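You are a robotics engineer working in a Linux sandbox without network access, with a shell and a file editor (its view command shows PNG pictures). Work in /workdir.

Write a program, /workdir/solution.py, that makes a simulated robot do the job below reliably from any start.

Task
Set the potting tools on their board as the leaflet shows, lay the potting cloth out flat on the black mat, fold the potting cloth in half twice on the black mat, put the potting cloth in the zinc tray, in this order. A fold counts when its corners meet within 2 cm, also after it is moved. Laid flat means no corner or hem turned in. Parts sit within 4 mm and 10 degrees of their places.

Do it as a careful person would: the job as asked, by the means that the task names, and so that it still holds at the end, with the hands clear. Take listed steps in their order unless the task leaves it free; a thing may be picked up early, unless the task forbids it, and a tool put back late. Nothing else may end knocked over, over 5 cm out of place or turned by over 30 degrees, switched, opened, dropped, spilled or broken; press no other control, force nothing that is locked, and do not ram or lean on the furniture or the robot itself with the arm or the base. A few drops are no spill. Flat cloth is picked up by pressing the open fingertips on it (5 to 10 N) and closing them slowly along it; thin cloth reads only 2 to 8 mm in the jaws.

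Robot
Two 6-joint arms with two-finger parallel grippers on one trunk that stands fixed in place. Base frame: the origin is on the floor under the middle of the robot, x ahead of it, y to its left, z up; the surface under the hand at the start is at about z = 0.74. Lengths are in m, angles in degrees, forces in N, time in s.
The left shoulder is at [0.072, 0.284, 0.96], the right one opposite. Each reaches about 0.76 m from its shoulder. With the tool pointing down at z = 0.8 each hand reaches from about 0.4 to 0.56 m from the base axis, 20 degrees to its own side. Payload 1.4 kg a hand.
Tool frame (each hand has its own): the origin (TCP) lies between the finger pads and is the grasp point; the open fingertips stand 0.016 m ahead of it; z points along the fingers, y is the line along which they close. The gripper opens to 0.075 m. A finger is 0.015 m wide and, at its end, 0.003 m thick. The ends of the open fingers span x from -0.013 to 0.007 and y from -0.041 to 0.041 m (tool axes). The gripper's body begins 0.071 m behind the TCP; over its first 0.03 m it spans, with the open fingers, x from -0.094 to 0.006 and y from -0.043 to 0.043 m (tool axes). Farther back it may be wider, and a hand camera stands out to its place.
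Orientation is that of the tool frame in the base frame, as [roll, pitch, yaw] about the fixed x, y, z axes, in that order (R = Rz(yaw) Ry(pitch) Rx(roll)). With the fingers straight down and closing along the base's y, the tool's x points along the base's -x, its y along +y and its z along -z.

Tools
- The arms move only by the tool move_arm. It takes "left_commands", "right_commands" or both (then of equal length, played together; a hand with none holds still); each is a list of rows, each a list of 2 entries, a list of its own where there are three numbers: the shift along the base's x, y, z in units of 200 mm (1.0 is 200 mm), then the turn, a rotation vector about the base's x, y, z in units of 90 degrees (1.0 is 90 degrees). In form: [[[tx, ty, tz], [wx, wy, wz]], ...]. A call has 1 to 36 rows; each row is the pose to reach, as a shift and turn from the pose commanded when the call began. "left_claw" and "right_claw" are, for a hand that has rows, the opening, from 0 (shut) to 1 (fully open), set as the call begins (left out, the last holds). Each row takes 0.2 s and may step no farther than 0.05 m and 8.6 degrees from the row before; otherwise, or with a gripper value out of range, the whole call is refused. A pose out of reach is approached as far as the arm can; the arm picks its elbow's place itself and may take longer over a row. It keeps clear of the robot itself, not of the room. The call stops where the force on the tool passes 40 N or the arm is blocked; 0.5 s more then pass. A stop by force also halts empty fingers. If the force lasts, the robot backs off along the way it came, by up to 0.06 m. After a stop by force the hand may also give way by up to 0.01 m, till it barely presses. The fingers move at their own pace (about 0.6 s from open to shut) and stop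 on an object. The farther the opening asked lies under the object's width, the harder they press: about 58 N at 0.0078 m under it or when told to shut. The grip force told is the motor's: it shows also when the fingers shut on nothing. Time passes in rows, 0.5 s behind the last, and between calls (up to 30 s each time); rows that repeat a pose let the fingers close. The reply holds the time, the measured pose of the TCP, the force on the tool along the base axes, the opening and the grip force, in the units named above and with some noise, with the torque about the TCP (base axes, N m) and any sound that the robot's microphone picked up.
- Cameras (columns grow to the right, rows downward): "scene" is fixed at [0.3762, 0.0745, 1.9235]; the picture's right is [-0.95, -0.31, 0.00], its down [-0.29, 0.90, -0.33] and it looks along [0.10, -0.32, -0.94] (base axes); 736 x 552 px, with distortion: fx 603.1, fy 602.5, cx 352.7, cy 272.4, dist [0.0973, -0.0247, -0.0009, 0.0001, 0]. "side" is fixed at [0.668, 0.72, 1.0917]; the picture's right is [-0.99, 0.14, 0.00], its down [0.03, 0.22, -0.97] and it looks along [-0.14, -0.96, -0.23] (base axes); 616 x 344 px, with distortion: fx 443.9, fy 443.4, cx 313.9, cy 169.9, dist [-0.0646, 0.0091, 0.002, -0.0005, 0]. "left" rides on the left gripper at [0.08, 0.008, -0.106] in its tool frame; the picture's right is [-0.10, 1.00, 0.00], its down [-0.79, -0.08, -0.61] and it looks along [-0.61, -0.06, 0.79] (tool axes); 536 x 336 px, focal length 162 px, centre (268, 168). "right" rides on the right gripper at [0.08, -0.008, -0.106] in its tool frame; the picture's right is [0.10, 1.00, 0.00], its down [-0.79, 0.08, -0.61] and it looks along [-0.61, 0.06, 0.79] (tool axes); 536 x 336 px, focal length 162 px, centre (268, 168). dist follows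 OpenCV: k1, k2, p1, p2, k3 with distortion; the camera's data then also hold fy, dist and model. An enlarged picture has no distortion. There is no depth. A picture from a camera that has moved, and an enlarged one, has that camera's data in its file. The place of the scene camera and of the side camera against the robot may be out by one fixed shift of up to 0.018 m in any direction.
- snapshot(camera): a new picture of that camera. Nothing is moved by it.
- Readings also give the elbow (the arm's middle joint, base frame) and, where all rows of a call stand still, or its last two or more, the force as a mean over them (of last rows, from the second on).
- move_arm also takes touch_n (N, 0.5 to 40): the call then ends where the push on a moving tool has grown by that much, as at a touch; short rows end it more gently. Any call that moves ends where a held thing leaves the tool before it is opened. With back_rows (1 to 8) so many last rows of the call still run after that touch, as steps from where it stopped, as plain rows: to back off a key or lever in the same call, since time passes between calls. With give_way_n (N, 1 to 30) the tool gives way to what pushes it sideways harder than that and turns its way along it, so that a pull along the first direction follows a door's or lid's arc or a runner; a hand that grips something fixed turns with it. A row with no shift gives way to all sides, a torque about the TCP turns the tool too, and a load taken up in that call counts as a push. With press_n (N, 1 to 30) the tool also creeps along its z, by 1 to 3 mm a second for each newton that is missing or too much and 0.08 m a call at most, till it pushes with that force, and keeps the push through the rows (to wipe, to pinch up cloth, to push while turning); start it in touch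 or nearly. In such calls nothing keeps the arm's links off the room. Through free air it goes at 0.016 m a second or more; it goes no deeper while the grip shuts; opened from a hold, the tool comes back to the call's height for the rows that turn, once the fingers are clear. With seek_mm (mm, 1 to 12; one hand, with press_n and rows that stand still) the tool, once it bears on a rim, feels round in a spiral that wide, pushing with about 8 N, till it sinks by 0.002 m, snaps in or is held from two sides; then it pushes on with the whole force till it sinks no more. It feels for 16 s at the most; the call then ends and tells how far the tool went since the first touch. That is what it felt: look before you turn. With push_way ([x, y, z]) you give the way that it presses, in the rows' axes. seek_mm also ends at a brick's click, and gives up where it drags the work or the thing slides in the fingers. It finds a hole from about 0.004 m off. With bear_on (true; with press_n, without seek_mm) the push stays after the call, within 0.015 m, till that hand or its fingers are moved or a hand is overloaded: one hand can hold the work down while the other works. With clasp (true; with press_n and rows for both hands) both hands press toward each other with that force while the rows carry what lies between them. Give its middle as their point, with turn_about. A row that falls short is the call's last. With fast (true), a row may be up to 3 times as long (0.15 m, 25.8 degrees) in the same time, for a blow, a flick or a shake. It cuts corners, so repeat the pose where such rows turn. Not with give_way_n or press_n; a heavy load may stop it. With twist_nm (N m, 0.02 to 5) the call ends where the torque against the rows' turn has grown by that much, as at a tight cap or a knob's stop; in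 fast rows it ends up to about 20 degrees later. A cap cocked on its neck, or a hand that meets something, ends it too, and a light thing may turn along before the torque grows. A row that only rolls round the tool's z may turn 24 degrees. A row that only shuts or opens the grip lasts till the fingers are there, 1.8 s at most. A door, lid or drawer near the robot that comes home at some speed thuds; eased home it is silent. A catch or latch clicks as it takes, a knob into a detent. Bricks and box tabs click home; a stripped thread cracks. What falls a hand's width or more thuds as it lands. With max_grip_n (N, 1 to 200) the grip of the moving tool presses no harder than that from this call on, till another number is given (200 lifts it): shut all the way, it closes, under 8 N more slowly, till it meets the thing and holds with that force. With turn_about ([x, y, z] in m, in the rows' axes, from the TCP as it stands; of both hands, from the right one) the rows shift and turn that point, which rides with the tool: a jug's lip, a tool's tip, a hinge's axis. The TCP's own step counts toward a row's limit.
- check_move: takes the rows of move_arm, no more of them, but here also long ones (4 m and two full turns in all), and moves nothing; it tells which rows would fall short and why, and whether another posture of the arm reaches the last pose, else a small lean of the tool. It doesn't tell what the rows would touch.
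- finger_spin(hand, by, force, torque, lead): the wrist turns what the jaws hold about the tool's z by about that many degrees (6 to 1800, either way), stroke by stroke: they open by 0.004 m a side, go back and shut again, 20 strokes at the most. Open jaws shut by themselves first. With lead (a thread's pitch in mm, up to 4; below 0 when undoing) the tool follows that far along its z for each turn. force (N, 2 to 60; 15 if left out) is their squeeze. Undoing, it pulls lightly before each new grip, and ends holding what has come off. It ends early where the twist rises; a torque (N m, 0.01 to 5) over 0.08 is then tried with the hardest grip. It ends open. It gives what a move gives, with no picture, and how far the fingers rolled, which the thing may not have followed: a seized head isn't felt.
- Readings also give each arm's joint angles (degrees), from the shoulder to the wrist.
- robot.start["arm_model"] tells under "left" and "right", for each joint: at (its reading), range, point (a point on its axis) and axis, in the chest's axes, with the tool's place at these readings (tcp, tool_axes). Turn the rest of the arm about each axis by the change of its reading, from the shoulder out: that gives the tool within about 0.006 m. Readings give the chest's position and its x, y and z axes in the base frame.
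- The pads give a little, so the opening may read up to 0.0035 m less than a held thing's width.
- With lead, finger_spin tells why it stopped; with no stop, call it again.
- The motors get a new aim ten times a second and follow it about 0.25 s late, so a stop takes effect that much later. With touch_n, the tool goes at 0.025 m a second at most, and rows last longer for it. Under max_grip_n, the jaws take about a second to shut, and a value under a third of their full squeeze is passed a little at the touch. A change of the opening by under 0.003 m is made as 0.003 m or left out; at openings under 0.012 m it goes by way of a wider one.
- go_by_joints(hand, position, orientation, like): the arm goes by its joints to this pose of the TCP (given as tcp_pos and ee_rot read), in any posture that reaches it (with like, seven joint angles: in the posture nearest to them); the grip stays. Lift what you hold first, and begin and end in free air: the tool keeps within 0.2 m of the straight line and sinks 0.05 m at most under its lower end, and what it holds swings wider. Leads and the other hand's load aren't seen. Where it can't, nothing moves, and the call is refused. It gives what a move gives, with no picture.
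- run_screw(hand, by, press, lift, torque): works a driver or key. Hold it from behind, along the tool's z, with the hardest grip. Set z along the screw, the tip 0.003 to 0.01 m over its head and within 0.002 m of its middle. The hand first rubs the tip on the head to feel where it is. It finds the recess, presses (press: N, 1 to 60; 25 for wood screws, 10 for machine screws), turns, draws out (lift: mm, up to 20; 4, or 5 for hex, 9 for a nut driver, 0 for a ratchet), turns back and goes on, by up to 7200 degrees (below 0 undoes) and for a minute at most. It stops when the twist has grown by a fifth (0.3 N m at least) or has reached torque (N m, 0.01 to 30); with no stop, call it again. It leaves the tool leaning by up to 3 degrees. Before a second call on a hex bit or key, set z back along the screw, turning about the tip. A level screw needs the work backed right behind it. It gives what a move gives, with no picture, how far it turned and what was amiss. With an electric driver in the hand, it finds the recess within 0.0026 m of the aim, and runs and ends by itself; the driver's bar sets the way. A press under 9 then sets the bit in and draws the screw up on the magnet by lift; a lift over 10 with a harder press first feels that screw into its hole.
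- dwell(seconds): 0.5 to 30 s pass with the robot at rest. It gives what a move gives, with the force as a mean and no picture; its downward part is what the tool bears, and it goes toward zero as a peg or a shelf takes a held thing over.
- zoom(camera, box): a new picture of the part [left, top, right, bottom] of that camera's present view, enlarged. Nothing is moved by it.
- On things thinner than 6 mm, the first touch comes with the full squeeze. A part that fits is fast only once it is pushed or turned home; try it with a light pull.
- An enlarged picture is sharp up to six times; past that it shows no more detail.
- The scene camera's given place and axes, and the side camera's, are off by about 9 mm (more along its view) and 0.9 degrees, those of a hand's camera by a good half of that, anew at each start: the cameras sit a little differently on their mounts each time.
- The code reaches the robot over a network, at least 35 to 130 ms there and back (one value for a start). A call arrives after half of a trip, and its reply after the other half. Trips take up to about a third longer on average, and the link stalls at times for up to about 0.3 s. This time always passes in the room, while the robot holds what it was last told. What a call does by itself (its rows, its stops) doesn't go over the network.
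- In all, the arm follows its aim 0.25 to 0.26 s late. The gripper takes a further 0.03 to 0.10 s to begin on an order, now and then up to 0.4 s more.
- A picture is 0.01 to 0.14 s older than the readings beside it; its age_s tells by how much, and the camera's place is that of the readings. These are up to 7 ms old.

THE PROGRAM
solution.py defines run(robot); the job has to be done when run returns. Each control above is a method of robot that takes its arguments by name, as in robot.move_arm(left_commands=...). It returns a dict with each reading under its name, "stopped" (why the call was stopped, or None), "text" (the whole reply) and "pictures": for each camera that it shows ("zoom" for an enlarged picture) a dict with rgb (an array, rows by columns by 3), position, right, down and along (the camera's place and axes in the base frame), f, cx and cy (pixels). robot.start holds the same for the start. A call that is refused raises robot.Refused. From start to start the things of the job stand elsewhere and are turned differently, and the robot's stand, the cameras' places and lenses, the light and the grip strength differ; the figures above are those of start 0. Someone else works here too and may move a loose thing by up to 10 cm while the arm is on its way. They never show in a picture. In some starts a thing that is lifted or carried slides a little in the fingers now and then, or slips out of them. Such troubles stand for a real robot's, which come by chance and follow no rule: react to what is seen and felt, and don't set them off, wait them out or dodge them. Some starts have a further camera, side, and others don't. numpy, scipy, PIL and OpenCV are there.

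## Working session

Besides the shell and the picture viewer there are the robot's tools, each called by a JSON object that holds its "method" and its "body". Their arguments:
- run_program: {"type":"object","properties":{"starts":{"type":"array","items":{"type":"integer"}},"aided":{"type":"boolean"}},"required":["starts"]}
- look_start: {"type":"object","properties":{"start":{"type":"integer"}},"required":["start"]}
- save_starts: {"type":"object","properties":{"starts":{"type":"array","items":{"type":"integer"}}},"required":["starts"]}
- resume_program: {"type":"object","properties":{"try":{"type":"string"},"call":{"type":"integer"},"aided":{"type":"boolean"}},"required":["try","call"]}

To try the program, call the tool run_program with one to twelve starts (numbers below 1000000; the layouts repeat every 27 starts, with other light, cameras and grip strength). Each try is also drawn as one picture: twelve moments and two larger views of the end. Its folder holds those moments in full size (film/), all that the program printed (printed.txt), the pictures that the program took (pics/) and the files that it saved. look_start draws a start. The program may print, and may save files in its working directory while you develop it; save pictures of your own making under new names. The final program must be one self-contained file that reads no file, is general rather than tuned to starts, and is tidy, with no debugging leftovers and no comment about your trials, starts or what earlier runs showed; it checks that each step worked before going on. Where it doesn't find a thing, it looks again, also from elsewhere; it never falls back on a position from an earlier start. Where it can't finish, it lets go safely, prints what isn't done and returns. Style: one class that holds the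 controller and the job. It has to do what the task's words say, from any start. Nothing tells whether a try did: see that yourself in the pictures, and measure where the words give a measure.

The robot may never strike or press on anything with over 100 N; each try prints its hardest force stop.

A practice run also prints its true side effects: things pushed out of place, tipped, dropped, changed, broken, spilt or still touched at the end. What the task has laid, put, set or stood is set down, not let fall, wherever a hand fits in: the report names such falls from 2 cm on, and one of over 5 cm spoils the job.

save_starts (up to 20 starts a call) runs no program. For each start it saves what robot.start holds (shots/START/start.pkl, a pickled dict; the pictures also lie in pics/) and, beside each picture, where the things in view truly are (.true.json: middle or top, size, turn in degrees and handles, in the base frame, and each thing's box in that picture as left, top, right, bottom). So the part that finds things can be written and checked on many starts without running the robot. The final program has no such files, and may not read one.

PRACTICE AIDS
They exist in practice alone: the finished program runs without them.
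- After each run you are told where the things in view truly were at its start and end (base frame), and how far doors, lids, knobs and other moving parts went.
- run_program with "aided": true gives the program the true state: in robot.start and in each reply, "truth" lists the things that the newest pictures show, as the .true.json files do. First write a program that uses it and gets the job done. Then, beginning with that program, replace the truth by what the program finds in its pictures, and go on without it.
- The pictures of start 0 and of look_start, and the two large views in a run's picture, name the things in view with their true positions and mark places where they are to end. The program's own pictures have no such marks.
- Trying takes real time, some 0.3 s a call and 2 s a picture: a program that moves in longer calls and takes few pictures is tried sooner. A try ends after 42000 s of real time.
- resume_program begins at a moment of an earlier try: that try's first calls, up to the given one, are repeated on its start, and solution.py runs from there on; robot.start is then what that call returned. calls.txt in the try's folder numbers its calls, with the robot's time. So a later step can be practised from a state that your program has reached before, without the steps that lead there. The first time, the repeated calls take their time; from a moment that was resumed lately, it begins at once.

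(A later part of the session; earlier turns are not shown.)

```bash
cd /workdir && python - <<'E'
import glob,re
for f in sorted(glob.glob('runs/0[89]*/dev.txt')):
    L=open(f).read().split('\n');o='';on=0
    for l in L:
        if l.startswith('   tow grip'): o+=l.split()[2][3:]+l[l.index('['):].replace('  ',' ')+' '
        elif l.startswith('   tow '): o+='| ';on=1
        elif on and '[stop]' in l: o+='! '
        elif on and l.startswith('   shift'): o+='s'+re.search(r'\[.*\]',l)[0]
        elif on and l.startswith('   laid'): o+='=> '+l[l.find('MAX'):][:6]+' ';on=0
        elif l.startswith('   ridge') : r=l.split()[2]
    if o: print(f[5:-8],r,o[:230])
E
sed -n 92,118p runs/091_start193/dev.txt | cut -c1-170; grep -n "def check_roll" -A26 src/k_items.py | grep -v "# DEV"; grep -n "def check_seat" -A24 src/k_items.py| grep -v "# DEV"; grep -n -i "dibber" src/*.py; sed -n 938,946p runs/091_start171/calls.txt
```

```text
===== white fork True TRUE [-0.1  1.5  0.2] 0 tilt 1
   board share 0.98 [ 0.  -0.6]
MOVE purple dibber right relay cost 4.1 lean -0 h 0.801 to [0.41 0.05] t 496 
   look right 0.89 0.84 [-12.5   1.5   1.3] err [10 11  1] 2 tilt 0
   look right 0.85 0.79 [ 0.1 -1.6 -0.8] err [10 10  0] 2 tilt 0
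   floor 2.1 of 12.0 [-2.3, -1.8, 6.2]
   grip right 0.0182 [[-0.3, 0.8, -1.2], [0.0, 0.1, 0.2]]
   in hand 0.77 0.64 [[-1.2, -1.0, -7.4], [0.0, -2.6, 0.8]] err [15  7 -3] 1 tilt 23
   down [[-1.5, -0.6, -3.6], [-0.1, 0.7, 0.0]] [-0.7, -0.3, 2.8]
MOVE purple dibber left seat cost 1.8 lean 8 h 0.829 to [0.44 0.46] t 536 
   look left 0.87 0.81 [ 2.6 -4.   1. ] err [20  3  5] 1 tilt 45
   floor 5.5 of 12.0 [-3.1, 3.0, 4.0]
   grip left 0.003 [[-0.4, 0.1, 2.2], [0.1, 0.0, 0.0]]
===== purple dibber False TRUE [ -92.4 -329.9  -16.8] -68 tilt 45
   board share 0.98 [-0.  0.]
   seek purple dibber 0.76 True err [17  8  3] 1 tilt 45
MOVE purple dibber left seat cost 1.5 lean 8 h 0.829 to [0.44 0.46] t 567 
   look left 0.83 0.77 [ 1.2 -6.   1.2] err [18  2  4] 1 tilt 45
   floor 5.9 of 12.0 [0.6, 1.8, 7.4]
   grip left 0.0173 [[0.3, 1.0, -0.3], [0.1, 0.2, -0.1]]
   in hand 0.93 0.82 [[-0.3, -0.3, -1.2], [0.0, 0.8, -0.2]] err [12  8  3] 1 tilt 46
   seat 0.94 166 [ 0.3 -0.2 -0.4 -2.1  2.2 -0.7] sd [1.3 0.9 0.4]
   down [[0.1, -0.6, -0.0], [0.0, 0.1, 0.1]] [0.9, 0.1, 3.6]
   seat 0.97 218 [ 0.1 -0.1 -0.1 -3.5  2.7 -0.6] sd [1.1 0.7 0.4]
   sits 0.87 0.75 [[0.8, -0.8, 0.7], [0.1, 0.1, 0.3]] TRUE [ 0.9 -0.6 -3.8] 0 tilt 45
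===== purple dibber True TRUE [ 0.9 -0.6 -3.8] 0 tilt 45
   board share 0.95 [ 0.1 -0.1]
141:    def check_roll(self, hand, item, P, cam):
142-        """Notes by how many eighths the tool in a picture lies rolled over; in doubt the hand looks from both sides as well."""
143-        if item.upright or not item.blade.parts or item.name not in self.handled:
144-            return self.rolls.pop(item.name, None)
145-        scores, here = roll_scores(cam, item, P), self.where(hand)
146-        if self.rolls.pop(item.name, None) is not None or scores[1:7].max() > 0.97 * scores[0]:
147-            views = np.array([P @ rolled(angle) @ inverse(P) @ here for angle in (0.55, -0.55)])
148-            for T in views[self.pose_quality(hand, views, item.opening)[1] > 0.01]:
149-                self.follow({hand: [T]}, 0.03, still=3)
150-                seen, cam = self.look_at_item(hand, item, P)
151-                scores += 0.0 if seen is None else roll_scores(cam, item, seen)
152-                self.follow({hand: [here]}, 0.03, still=0)
153-            if scores.max() > 1.18 * scores[0]:
154-                self.rolls[item.name] = item.eighths[scores.argmax()]
156-        return None
157-
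158-    def look_in_hand(self, hand, item, grasp):
159-        """The tool's pose in the frame of the item that it holds, which may have slid in the fingers."""
160-        T = self.where(hand)
161-        P, closing = T @ inverse(grasp), unit(T[:3, 1] * [1, 1, 0])
162-        cam = develop(self.zoom_on(hand, apply(P, item.bulk)[:, None] + box_corners([0, 0, 0], 0.014)), self.gains[hand])
163-        axes = np.array([np.cross(closing, UP), closing, UP]).T
164-        near, far = (spot_item(cam, squashed(item, grasp[:3, 1], self.gap(hand)), P, [0.005, tilt, 0.008, slide, 0.0007, drop], axes)
165-                     for tilt, slide, drop in ((0.07, 0.003, 0.005), (0.25, 0.009, 0.009)))
166-        fit = far if far.quality > near.quality + 0.08 else near
179:    def check_seat(self, hand, item, least):
180-        """Counts an item as seated if a hand's camera shows it in its seat at least this clearly."""
181-        seat = self.look_at_seat(hand, item)
182-        if seat is None:
183-            return
184-        cam = self.zoom_on(hand, apply(seat, item.bulk)[:, None] + box_corners([0, 0, 0], 0.015))
185-        fit = spot_item(cam, item, seat, [0.02, 0.02, 0.002 if item.upright else 0.03, 0.004, 0.004, 0.0015])
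186-        miss = pose_change(seat, fit.pose)
188-        if item.upright and fit.quality > least:
189-            self.handled.discard(item.name)
190-        if fit.quality < least or norm(miss[0, :2]) > (0.0048 if item.upright else 0.0038) or miss[0, 2] > 0.004 or norm(miss[1]) > 0.12:
191-            return
192-        self.check_roll(hand, item, fit.pose, cam)
193-        if item.name not in self.rolls:
194-            self.seated.add(item.name)
195-
196-    # ------------------------------------------------------------ planning a tool's way
197-
198-    def eased(self, hand, T, most=0.42):
199-        """Tool poses that lean outward, about the TCP, as little as brings them well within reach."""
200-        out = T[:, :3, 3] - SHOULDER[hand]
201-        axes = np.cross(out, UP) / np.linalg.norm(out[:, :2], axis=1, keepdims=True)
202-        options = np.tile(T, (5, 1, 1, 1))
203-        for option, lean in zip(options, np.linspace(0, most, 5)):
src/f_items.py:128:    hand_tool("purple dibber", 4, [shaft(90), shaft(103)], [], (0,)),
938 1513.2 s move_arm
939 1514.2 s move_arm
940 1515.5 s move_arm
941 1516.5 s move_arm
942 1517.4 s move_arm
943 1518.2 s move_arm
944 1518.9 s go_by_joints
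945 1519.9 s move_arm
946 1520.8 s move_armTraceback (most recent call last):
  File "<stdin>", line 5, in <module>
ValueError: substring not found
```

```bash
cd /workdir && wc -l src/* && cat src/q_fold.py
```

```text
   198 src/a_geom.py
   258 src/b_vision.py
   114 src/c_body.py
   100 src/d_space.py
   269 src/e_cloth_vision.py
   341 src/f_items.py
   295 src/g_arms.py
   187 src/h_plan.py
   525 src/k_items.py
   211 src/m_room.py
   533 src/p_cloth.py
   368 src/q_fold.py
    61 src/r_job.py
     5 src/z_run.py
  3465 total

    # ------------------------------------------------------------ folding

    def footprint_costs(self, ground, middles, u, half):
        """How unfit the mat is for a rectangle of cloth at these middles, with its first half size along u."""
        shape = box_grid((0, 0), half, 0.02)[:, :2] @ np.array([u, across(u)])
        return map_value(ground, ground.cost, np.asarray(middles)[..., None, :] + shape).mean(-1)

    def crease_grips(self, view, corners, sides, insets):
        """The ways for two hands to pinch a crease that runs from the middle of one of these sides to the opposite one."""
        halves, grips = (corners + np.roll(corners, -1, 0)) / 2, []
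        for k in sides:
            u = unit(halves[k] - halves[k - 2])
            left, right = inset_point(view, halves[k], -u, insets[k]), inset_point(view, halves[k - 2], u, insets[k - 2])
            poses, cost = self.pinch_pair({"left": left, "right": right}, dict.fromkeys(HANDS, heading(across(u))), FOLD_GAP)
            grips.append(NS(u=u, middle=(left + right) / 2, reach=norm(left - right) / 2, poses=poses, cost=cost, inner={}))
        return [grip for grip in grips if grip.cost < 50]

    def first_grips(self, view):
        return self.crease_grips(view, hem_corners(view), range(4), [HEM_INSET] * 4)

    def strip_grips(self, view, strip):
        """The ways to pinch the strip across its middle, each with the inner pinch that the hand at the open edge makes first."""
        grips, rest = self.crease_grips(view, strip.corners, (0, 2), (HEM_INSET, 0.0, RIDGE_INSET, 0.0)), RIDGE_INSET - OPEN_INSET
        for grip in grips:
            hand = min(HANDS, key=lambda h: SIDE[h] * grip.u @ strip.facing)
            grip.inner, grip.middle, grip.reach = {hand: grip.poses[hand]}, grip.middle + SIDE[hand] * grip.u * rest / 2, grip.reach + rest / 2
            T, cost = self.pinch_options(hand, grip.middle + SIDE[hand] * grip.u * grip.reach, heading(across(grip.u)), RIDGE_GAP, 0.0)
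            cost += (50 * (T[:, :3, 1] @ grip.poses[hand][:3, 1] < 0)
                     + 2 * crowding(self.arms_apart({hand: T, OTHER[hand]: grip.poses[OTHER[hand]][None]}, FOLD_GAP)))
            grip.poses[hand], grip.cost = T[cost.argmin()], 0.3 * grip.cost + cost.min()
        return [grip for grip in grips if grip.cost < 50]

    def fold_places(self, grips, run, sequel):
        """Where cloth that hangs from its crease may be laid after such a run, best first; sequel(way) rates the way that the crease comes to face."""
        ground, middles, places = self.ground_costs(), box_grid(self.mat[:2, 3], (0.14, 0.14), 0.014)[:, :2], []
        for grip, side in itertools.product(grips, (1, -1)):
            way, width = side * across(grip.u), grip.reach + HEM_INSET + 0.01
            cost = (grip.cost + sequel(way) + 8 * self.footprint_costs(ground, middles, grip.u, (width, HALF_SIDE / 2 + 0.015))
                    + 0.15 * self.footprint_costs(ground, middles - way * (run - 0.1), grip.u, (width, 0.02)) + np.linalg.norm(middles - grip.middle, axis=1))
            for h in HANDS:
                end = middles + SIDE[h] * grip.u * grip.reach + way * (HALF_SIDE / 2 - RIDGE)
                last, first = (np.linalg.norm(p - SHOULDER[h][:2], axis=1) for p in (end, end - way * (run - 0.02)))
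                cost = cost + (8 * np.maximum(last - 0.5, 0) + 8 * np.maximum(first - 0.6, 0) + 8 * np.maximum(0.26 - np.minimum(last, first), 0)
                               + 15 * np.maximum(0.06 - map_value(ground, ground.room, end), 0))
            places += [NS(cost=float(cost[k]), grip=grip, way=way, middle=middles[k]) for k in np.argsort(cost)[[0, 8, 30, 80]]]
        return sorted(places, key=lambda place: place.cost)

    def plan_folds(self, grips, route, sequel, closed=(0, 0)):
        """Ways to lift the cloth by its crease and lay it down along a route, with its closed edge the higher one; best first."""
        found, (backs, heights, tilts, slants) = [], np.array([(0, HALF_SIDE + 0.032, 0, 0), *route]).T
        for place in self.fold_places(grips, backs[1], sequel):
            grip = place.grip
            middles = np.c_[place.middle + np.outer(HALF_SIDE / 2 - RIDGE - backs, place.way), MAT_Z + heights]
            middles[0, :2] = grip.middle
            arms = grip.reach * np.c_[np.outer(np.cos(slants), grip.u), np.sin(slants) * np.sign(grip.u @ closed)]
            turns = [turn(tilt * lift_to(across(place.way), 0.0)) for tilt in tilts]
            place.plans, effort = self.plan_routes(grip.poses, {h: middles + SIDE[h] * arms for h in HANDS},
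                                                   {h: [R @ grip.poses[h][:3, :3] for R in turns] for h in HANDS}, creased=True)
            place.parts = (grip.cost, place.cost, effort)  # DEV
            place.cost += 0.2 * effort
            found += [place] if effort < 50 else []
            if len(found) == 6:
                break
        return sorted(found, key=lambda place: place.cost)

    def to_tray(self):
        return unit(self.tray[:2, 3] - self.mat[:2, 3])

    def hover_for(self, grip):
        for hand, T in grip.poses.items():
            if norm(self.where(hand) - shifted(T, 0.06 * UP)) > 0.1:
                self.travel(hand, shifted(T, 0.06 * UP), FOLD_GAP, still=2)

    def corner_rise(self, corners, k):
        """How high a corner stands: seen at a slant from the nearer hand, it juts out over the hem that runs across the view."""
        hand = min(HANDS, key=lambda h: norm(self.tip(h)[:2] - corners[k]))
        sight = lift_to(corners[k], MAT_Z) - (self.where(hand) @ MOUNT[hand])[:3, 3]
        hem, out = sorted((unit(corners[k] - corners[k - i]) for i in (1, 3)), key=lambda u: u @ sight[:2])
        near = self.look_at_cloth(hand, corners[k] - 0.04 * hem - 0.015 * out, 0.08)
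        if near is None:
            return 0.0
        along, beyond = np.array([-hem, out]) @ (near.outline[plan_sample(near, near.unknown, near.outline[None])[0] == 0] - corners[k]).T
        tip, rest = along < 0.035, (along > 0.045) & (beyond > -0.03)
        dev_near(self, near, None, corners[k])  # DEV
        if min(tip.sum(), rest.sum()) < 10:
            return 0.0
        return (beyond[tip].max() - np.median(beyond[rest])) / max(out @ sight[:2] / -sight[2] - 0.4, 0.4)

    def first_folds(self, view):
        """Ways to make the first fold, best first. A corner that stands up is best drawn out flat in the lower layer, where it is held down."""
        corners, grips = hem_corners(view), self.first_grips(view)
        self.hover_for(min(grips, key=lambda grip: grip.cost))
        rises = np.array([self.corner_rise(corners, k) for k in range(4)])
        dev_rises(self, corners, rises)  # DEV
        for route in (DRAWN_FOLD, FIRST_FOLD) if rises.max() > 0.003 else (FIRST_FOLD,):
            yield from self.plan_folds(grips, route, lambda way: 150 * np.clip(rises - 0.007, 0, 0.02) @ ((corners - view.middle) @ way < 0)
                                       - 0.2 * way @ self.to_tray())

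    def second_folds(self, view, strip):
        return self.plan_folds(self.strip_grips(view, strip), SECOND_FOLD,
                               lambda way: 0.5 * way[0] - 0.3 * unit(way + strip.facing) @ self.to_tray(), strip.facing)

    def strip_places(self, middles, yaws, margin):
        """The best few of these middles for the strip's second fold, for each of the ways that it may face; with their costs."""
        ground, places = self.ground_costs(), []
        reach = np.max([np.linalg.norm(middles - SHOULDER[h][:2], axis=1) for h in HANDS], 0)
        for facing in map(direction, yaws):
            cost = (6 * self.footprint_costs(ground, middles, facing, (HALF_SIDE / 2 + 0.01, HALF_SIDE + 0.01))
                    - 0.3 * facing @ self.to_tray() + 1.5 * facing[0] ** 2 + 5 * np.maximum(reach - 0.46, 0))
            for k in np.argsort(cost)[:25:8]:
                points = middles[k] + np.outer([HALF_SIDE / 2 - HEM_INSET, RIDGE_INSET - HALF_SIDE / 2 + margin], facing)
                grip = 0.6 * min(self.pinch_pair(dict(zip(HANDS, points[::s])), dict.fromkeys(HANDS, heading(across(facing))), FOLD_GAP)[1] for s in (1, -1))
                places.append(NS(cost=cost[k] + grip, middle=middles[k], yaw=heading(facing), grip=grip))
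        return sorted(places, key=lambda place: place.cost)

    def steer_strip(self, strip, places):
        """Draws the strip by a corner, as the first of the strokes that bring it at the least cost to a good one of these places."""
        ground, counts = self.ground_costs(), (17, 17, 49)
        origin, steps = np.r_[self.mat[:2, 3] - 0.16, heading(strip.facing) - 2.4], np.array([0.02, 0.02, 0.1])
        states = np.vstack([origin + steps * np.indices(counts).reshape(3, -1).T, [*strip.middle, heading(strip.facing)]])
        points = placed(np.array([flat_pose(x, y, 0.0, yaw) for x, y, yaw in states]), box_grid((0, 0), (HALF_SIDE / 2, HALF_SIDE), 0.06))
        lying = 0.1 * map_value(ground, ground.cost, points).mean(1) + 2.5 * np.maximum(0.02 - map_value(ground, ground.free, points).min(1), 0)
        amiss = np.min([0.15 * place.cost + 2 * np.maximum(np.abs(wrap(states[:, 2] - place.yaw)) - 0.05, 0)
                        + 4 * np.maximum(np.linalg.norm(states[:, :2] - place.middle, axis=1) - 0.02, 0)
                        for place in places if place.cost < places[0].cost + 0.5], 0)
        *tips, after = strip_pulls(states)
        reach = np.min([np.max([np.linalg.norm(p[..., :2] - SHOULDER[h][:2], axis=2) for p in tips], 0) for h in HANDS], 0)
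        effort = 0.04 + np.interp(reach, [0.58, 0.62, 0.64], [0, 0.03, 3])
        effort += sum(map_value(ground, 3 * np.maximum(0.03 - ground.room, 0) + 0.03 * ground.cost, p) for p in tips)
        cells, value = np.moveaxis((after - origin) / steps, 2, 0), lying + amiss
        for _ in range(7):
            ratings = effort + ndimage.map_coordinates(value[:-1].reshape(counts), cells, order=1, mode="nearest")
            value = lying + np.minimum(amiss, ratings.min(1))
        return any(self.draw_cloth(tips[0][-1, k, :2], (tips[1] - tips[0])[-1, k, :2]) for k in np.argsort(ratings[-1])[:25])

    def arrange_strip(self, closed):
        """Turns and straightens the strip until both hands can take it across its middle; gives the view and the strip, or None."""
        places = self.strip_places(box_grid(self.mat[:2, 3], (0.14, 0.14), 0.014)[:, :2], heading(closed) + np.radians(range(-120, 121, 10)), 0.004)
        for attempt in range(16):
            view = self.cloth_in_sight()
            strip = view and oblong(view, closed)
            if not strip or not 0.4 < view.share < 0.56:
                return None
            closed, short = strip.facing, CLOTH_SIDE + 0.003 - strip.sides[[0, 2]]
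            here, best = self.strip_places(strip.middle[None], [heading(closed)], 0.0)[0], places[0]
            flaw = max(*short, *strip.ragged[[0, 2]], 0.7 * strip.skew)
            dev_strip(self, view, strip, flaw, here, best)  # DEV
            if attempt == 15 and flaw < 0.02:
                return view, strip
            if flaw < 0.035 and (here.grip > best.grip + 1.2 or here.cost > best.cost + 0.7 + 0.03 * max(attempt - 5, 0) ** 2):
                self.steer_strip(strip, places)
            elif flaw > 0.008 + 0.0004 * attempt:
                k = 2 * int(short.argmax())
                ends = sorted(((k, k + 1), (k + 1, k)), key=lambda e: (strip.corners[e[0]] - strip.corners[e[1]]) @ (strip.middle - best.middle))
                any(self.draw_cloth(strip.corners[i] + 0.04 * unit(strip.middle - strip.corners[i]) + 0.01 * unit(strip.corners[3 - i] - strip.corners[i]),
                                    (0.015 + flaw) * unit(strip.corners[i] - strip.corners[other])) for i, other in ends)
            else:
                return view, strip
        return None

    def grip_ridge(self, hand, T):
        """Brings the parted fingers, clear of the mat, to a pose astride a ridge of cloth and shuts them; tells whether they hold two layers."""
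        self.follow({hand: [shifted(T, 0.001 * UP)]}, 0.015)
        self.settle(hand, T, 0.002, 2)
        self.work_jaws([hand], 0, 2, max_grip_n=25)
        log('   ridge', hand, self.gap(hand))  # DEV
        return TWO_LAYERS < self.gap(hand) < WAD

    def raise_ridge(self, grip):
        """Pinches the strip at its closed edge, where alone a pinch raises both layers; tells whether the hand holds it."""
        hand, = set(HANDS) - set(grip.inner)
        held = self.pinch({hand: grip.poses[hand]}, FOLD_GAP, 0.03, 0.003)
        if not held:
            self.let_go([hand], FOLD_GAP)
        return held

    def follow_ridge(self, grip):
        """Takes the raised ridge with the other hand and follows it outward to the open edge; tells whether that hand holds both layers."""
        (hand, T), = grip.inner.items()
        first = OTHER[hand]
        self.follow({hand: [shifted(T, 0.045 * UP)]}, claws={hand: RIDGE_GAP})
        self.settle(hand, shifted(T, 0.045 * UP), 0.002, 2)
        if not self.grip_ridge(hand, shifted(T, 0.005 * UP)):
            lifted = self.where(first)
            self.follow({first: [lifted, shifted(lifted, 0.025 * UP)], hand: [shifted(T, 0.005 * UP)] * 2}, 0.01, claws={hand: RIDGE_GAP})
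            self.grip_ridge(hand, shifted(T, 0.003 * UP))
            self.follow({first: [lifted]}, 0.015)
        if self.gap(hand) < TWO_LAYERS:
            return False
        self.follow({hand: [shifted(T, 0.03 * UP), shifted(T, 0.01 * UP)]}, 0.015)
        self.work_jaws([hand], 0.022)
        return self.grip_ridge(hand, shifted(grip.poses[hand], 0.007 * UP))

    def aim_fold(self, view, places):
        """Takes the hands over the crease for the first passable place and aims them by their own cameras; gives that place, or None."""
        for place in places:
            grip = place.grip
            self.hover_for(grip)
            if self.passable({h: [T, *place.plans[h]] for h, T in grip.poses.items()}):
                dev_place(self, place)  # DEV
                shifts = {h: self.cloth_shift(h, view, apply(T, FINGERTIP)[:2]) for h, T in grip.poses.items()}
                if any(shift is None for shift in shifts.values()):
                    break
                grip.poses = {h: shifted(T, lift_to(shifts[h], 0.0)) for h, T in grip.poses.items()}
                grip.inner = {h: shifted(T, lift_to(sum(shifts.values()) / 2, 0.0)) for h, T in grip.inner.items()}
                return place
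        return None

    def fold(self, place, held):
        """Lifts the cloth, if both hands hold its crease, and lays it at a place; tells whether they held it all the way."""
        dev_ridge(self, None, place, None)  # DEV
        if not held or max(map(self.gap, HANDS)) > WAD:
            self.let_go(HANDS, FOLD_GAP)
            return False
        held = not self.follow(place.plans, 0.03, free=False) and all(map(self.holds_cloth, HANDS))
        dev_laid(self)  # DEV
        self.release_crease(HANDS)
        return held

    def release_crease(self, hands):
        """Opens a little and draws the fingers back off the crease."""
        if max(self.tip(h)[2] for h in hands) > MAT_Z + 0.03:
            return self.put_down()
        self.work_jaws(hands, 0.016)
        back = {h: shifted(self.where(h), 0.004 * UP - 0.035 * self.where(h)[:3, 2]) for h in hands}
        return self.follow({h: [T, shifted(T, 0.05 * UP)] for h, T in back.items()}, 0.02, still=0)

    def fold_once(self):
        """Lays the cloth out flat and folds it in half; gives the way that the crease faces, or None."""
        for _ in range(4):
            view = self.lay_flat()
            if view is None:
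                break
            dev_stage(self, 'flat')  # DEV
            place = self.aim_fold(view, self.first_folds(view))
            if place and self.fold(place, self.pinch(place.grip.poses, FOLD_GAP, 0.012, 0.003)):
                return place.way
        return None

    def fold_again(self, closed):
        """Folds the strip, whose crease faces this way, in half; gives the ways that both creases face, or None.

        A ridge that was raised in vain has shifted one layer on the other, so there is no second one."""
        dev_stage(self, 'fold1', closed)  # DEV
        for _ in range(3):
            view, strip = self.arrange_strip(closed) or (None, None)
            if strip is None:
                break
            dev_stage(self, 'strip', strip.facing)  # DEV
            closed, place = strip.facing, self.aim_fold(view, self.second_folds(view, strip))
            if place and self.raise_ridge(place.grip):
                return (closed, place.way) if self.fold(place, self.follow_ridge(place.grip)) else None
        return None

    # ------------------------------------------------------------ taking the folded cloth to the tray

    def aim_packet(self, creases):
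        """Turns the folded cloth until its closed corner points at the tray; gives how it lies then, or None if it is not folded."""
        for attempt in range(5):
            packet = folded_packet(self.cloth_in_sight(), creases)
            if packet is None:
                break
            swing = wrap(heading(self.tray[:2, 3] - packet.middle) - heading(sum(packet.creases)))
            dev_packet(self, packet.view, packet, swing)  # DEV
            if abs(swing) < 0.3 or attempt == 4:
                break
            swing = next((s for s in np.clip(swing, -1.4, 1.4) * np.array([1, 0.6, 0.3]) if self.draw_cloth(packet.middle, np.zeros(2), s, WIDE_GAP)), 0.0)
            creases = turned(packet.creases, 0.55 * swing)
        return packet

    def plan_tow(self, point, inward, by):
        """How one hand, tilted toward the folded cloth, takes its crease at a point and tows it, low, over the rim into the tray.

        Where the tray is far off, the hand turns on the way and keeps to the tray's near side."""
        best = NS(cost=math.inf)
        for swing, tilt, hand in itertools.product((0.0, 0.3, -0.3, 0.6, -0.6), (0.7, 0.45, 0.15), HANDS):
            end = point + by - 0.05 * abs(swing) * unit(point + by - SHOULDER[hand][:2])
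            route = [*lift_to([point + 0.04 * unit(by), end - 0.03 * unit(by)], MAT_Z + TOW_HEIGHT), lift_to(end, TRAY_Z + 0.009)]
            poses, costs = self.pinch_options(hand, point, heading(inward), TOW_GAP, 0.0, [pose(p=0.03 * UP - 0.03 * tilt * inward)],
                                              MAT_Z + 0.005 + 0.01 * tilt, tilt * np.cross(inward, UP))
            costs += 6 * abs(swing) + 7 * (0.7 - tilt) + 50 * (lowest(poses, TOW_GAP, 0.025) < MAT_Z + 0.006)
            for half in np.split(np.arange(len(poses)), 2):
                k = half[costs[half].argmin()]
                if costs[k] < min(best.cost, 50):
                    axes = [turn(s * swing * UP) @ poses[k, :3, :3] for s in (0, 1, 1)]
                    plans, cost = self.plan_routes({hand: poses[k]}, {hand: route}, {hand: axes}, creased=True)
                    if cost < 50 and costs[k] + 0.2 * cost < best.cost:
                        best = NS(cost=costs[k] + 0.2 * cost, hand=hand, pose=poses[k], plans=plans, run=0.025 * tilt, swing=swing)
        return best

    def scoop(self, hand, T, inward, run):
        """Slides the parted fingers this far inward round a crease and shuts them: higher if they stick on the mat, deeper if they miss a layer."""
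        for depth in (0.0, 0.005):
            goal = shifted(T, depth * (inward - 0.4 * UP))
            before = shifted(goal, -run * inward)
            self.work_jaws([hand], TOW_GAP)
            for station, step in ((shifted(before, 0.025 * UP), 0.02), (before, 0.012), (goal, 0.008)):
                self.follow({hand: [station]}, step)
                self.settle(hand, station, 0.002, 2)
            self.work_jaws([hand], 0, 2, max_grip_n=25)
            if self.gap(hand) > WAD:
                self.settle(hand, shifted(goal, 0.003 * UP), 0.001, 2)
                self.work_jaws([hand], 0, 2, max_grip_n=25)
            log('   tow grip', self.gap(hand), np.round((self.tip(hand) - apply(goal, FINGERTIP)) * 1e3, 1)); dev_scoop(self, hand)  # DEV
            if self.gap(hand) > 0.004:
                break

    def tow(self, packet, aside, attempt):
        """Takes the folded cloth this far from its closed corner and tows it into the tray; gives the ways that its creases face then, or None.

        The first attempts leave off sooner where the hand's camera or the jaws raise a doubt."""
        k = int((packet.corners[1] - packet.corners[0]) @ packet.creases[0] > 0)
        apex, along, back = packet.corners[k], packet.corners[1 - k] - packet.corners[k], packet.corners[3 - k] - packet.corners[k]
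        point = apex + unit(back) * np.clip(norm(back) - HALF_SIDE + RIDGE - 0.008, 0.004, 0.012) + aside * unit(along)
        by, inward = self.tray[:2, 3] - packet.middle, lift_to(unit(across(along) * (across(along) @ back)), 0.0)
        plan = self.plan_tow(point, inward, by + 0.015 * unit(by))
        log('   tow', plan.cost, plan.cost < 50 and (plan.hand, plan.run), 'size', packet.sides)  # DEV
        if plan.cost >= 50:
            self.draw_cloth(apex + 0.07 * unit(packet.middle - apex), 0.09 * unit(unit(by) * (norm(by) > 0.4) + 0.5 * unit(-apex)), gap=RIDGE_GAP)
            return None
        hand = plan.hand
        self.travel(hand, shifted(plan.pose, 0.05 * UP), RIDGE_GAP, still=2)
        shift = self.cloth_shift(hand, packet.view, point)
        if shift is None and attempt == 0:
            return None
        self.scoop(hand, plan.pose if shift is None else shifted(plan.pose, lift_to(shift / 2, 0.0)), inward, plan.run)
        if not (TWO_LAYERS if attempt < 4 else ONE_LAYER) < self.gap(hand) < WAD:
            self.let_go([hand], RIDGE_GAP)
            return None
        self.follow(plan.plans, 0.025, free=False)
        dev_laid(self)  # DEV
        held = self.holds_cloth(hand)
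        self.release_crease([hand])
        return turned(packet.creases, plan.swing * held)

    def settle_in_tray(self, creases):
        """Slides the folded cloth off the tray's rim, square into its middle; gives how it lies once it is inside, or None."""
        for attempt in range(4):
            self.park()
            self.track_furniture(self.picture("scene"))
            packet = folded_packet(self.look_at_cloth("scene", self.tray[:2, 3], 0.3), creases)
            if packet is None:
                break
            margin = (TRAY_HALF - np.abs(apply(inverse(self.tray), lift_to(packet.view.outline, TRAY_Z))[:, :2])).min()
            dev_tray(self, packet, margin)  # DEV
            if margin > (0.026, 0.016, 0.008, 0.004)[attempt]:
                return packet
            if attempt == 3 or norm(packet.middle - self.tray[:2, 3]) > 0.11:
                break
            swing = 0.8 * ((heading(self.tray[:, 0]) - heading(packet.facing) + math.pi / 4) % (math.pi / 2) - math.pi / 4)
            self.draw_cloth(packet.middle, self.tray[:2, 3] - packet.middle, swing, WIDE_GAP, TRAY_Z + 0.002)
            creases = turned(packet.creases, 0.55 * swing)
        return None

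    def stow_cloth(self, creases, slip):
        """Brings the folded cloth, whose creases face these ways, into the tray; tells whether it lies there with no more slip than this."""
        dev_stage(self, 'fold2', creases)  # DEV
        if dev_redo(self): return False  # DEV
        for attempt, aside in enumerate((0.03, 0.03, 0.03, 0.045, 0.06, 0.03, 0.045)):
            packet = self.aim_packet(creases)
            if packet is None or (attempt == 0 and packet.slip > slip):
                break
            creases = self.tow(packet, aside, attempt)
            stowed, creases = creases and self.settle_in_tray(creases), creases or packet.creases
            if stowed:
                return stowed.slip <= slip
        return False
```

```bash
cd /workdir && cat src/r_job.py && cat src/z_run.py && cat fin.sh mk.sh
```

```text
    # ------------------------------------------------------------ the job

    def take_bearings(self):
        """Finds mat, board and tray, with the arms farther back if they hide them, and measures the arms against them; tells whether it could."""
        for parking, least in zip(PARKINGS[[0, 2, 3, 2, 0]], (0.75, 0.7, 0.6, 0.4, 0.4)):
            self.parking = dict.fromkeys(HANDS, parking)
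            self.park()
            if self.survey(self.picture("scene"), least):
                self.parking = dict.fromkeys(HANDS, PARKED)
                self.park()
                self.calibrate()
                self.review()
                return True
        return False

    def fill_board(self):
        self.clear_board()
        return self.set_tools()

    def put_cloth_away(self):
        """Lays the cloth out, folds it twice and puts it in the tray; it begins anew where a step has not worked."""
        self.clear_tray()
        dev_stage(self, 'items')  # DEV
        for slip in (0.0115, 0.013, 0.014, 0.015, 0.016):
            closed = self.fold_once()
            creases = None if closed is None else self.fold_again(closed)
            if creases is not None and self.stow_cloth(creases, slip):
                return True
        return False

    def leave_off(self):
        """Sets down what the hands hold, opens them and takes them clear."""
        self.put_down()
        for hand in HANDS:
            if self.reading[hand + "_grip_force"] > 3 and self.gap(hand) > 0.03:
                self.carry({hand: [lift_to(self.tip(hand), MAT_Z + 0.035)]}, free=False)
                self.let_go([hand], FULL_GAP)
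        self.park()

    def attempt(self, step):
        """Takes a step and tells whether it worked; after a refused call or a picture that makes no sense it is begun anew."""
        for count in range(3):
            try:
                if count:
                    self.leave_off()
                return step()
            except (self.robot.Refused, ValueError, IndexError, cv2.error) as trouble:
                print("Interrupted:", trouble)
                log('INTERRUPTED', traceback.format_exc()[-900:])  # DEV
        return False

    def perform(self):
        """Takes the steps in their order until one fails; gives those that are not done."""
        steps = {"finding mat, board and tray": self.take_bearings, "setting the tools on their board": self.fill_board,
                 "laying out and folding the cloth and putting it in the tray": self.put_cloth_away}
        undone = list(itertools.dropwhile(lambda name: self.attempt(steps[name]), steps))
        if self.homes and not self.attempt(self.return_furniture):
            undone.append("putting board and tray back in their places")
        self.attempt(self.leave_off)
        return undone


def run(robot):
    undone = PottingJob(robot).perform()
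    print("Not done: " + "; ".join(undone) if undone else "The job is done.")
#!/bin/bash
cd /workdir; cat src/[a-z]_*.py | grep -v '# DEV$' > ${1:-solution.py}; python names.py ${1:-solution.py} x | grep -v "unused local"
#!/bin/bash
cd /workdir; cat src/[a-y]_*.py exp/devhead.py $(for n in "$@"; do echo exp/$n.py; done) > solution.py
```

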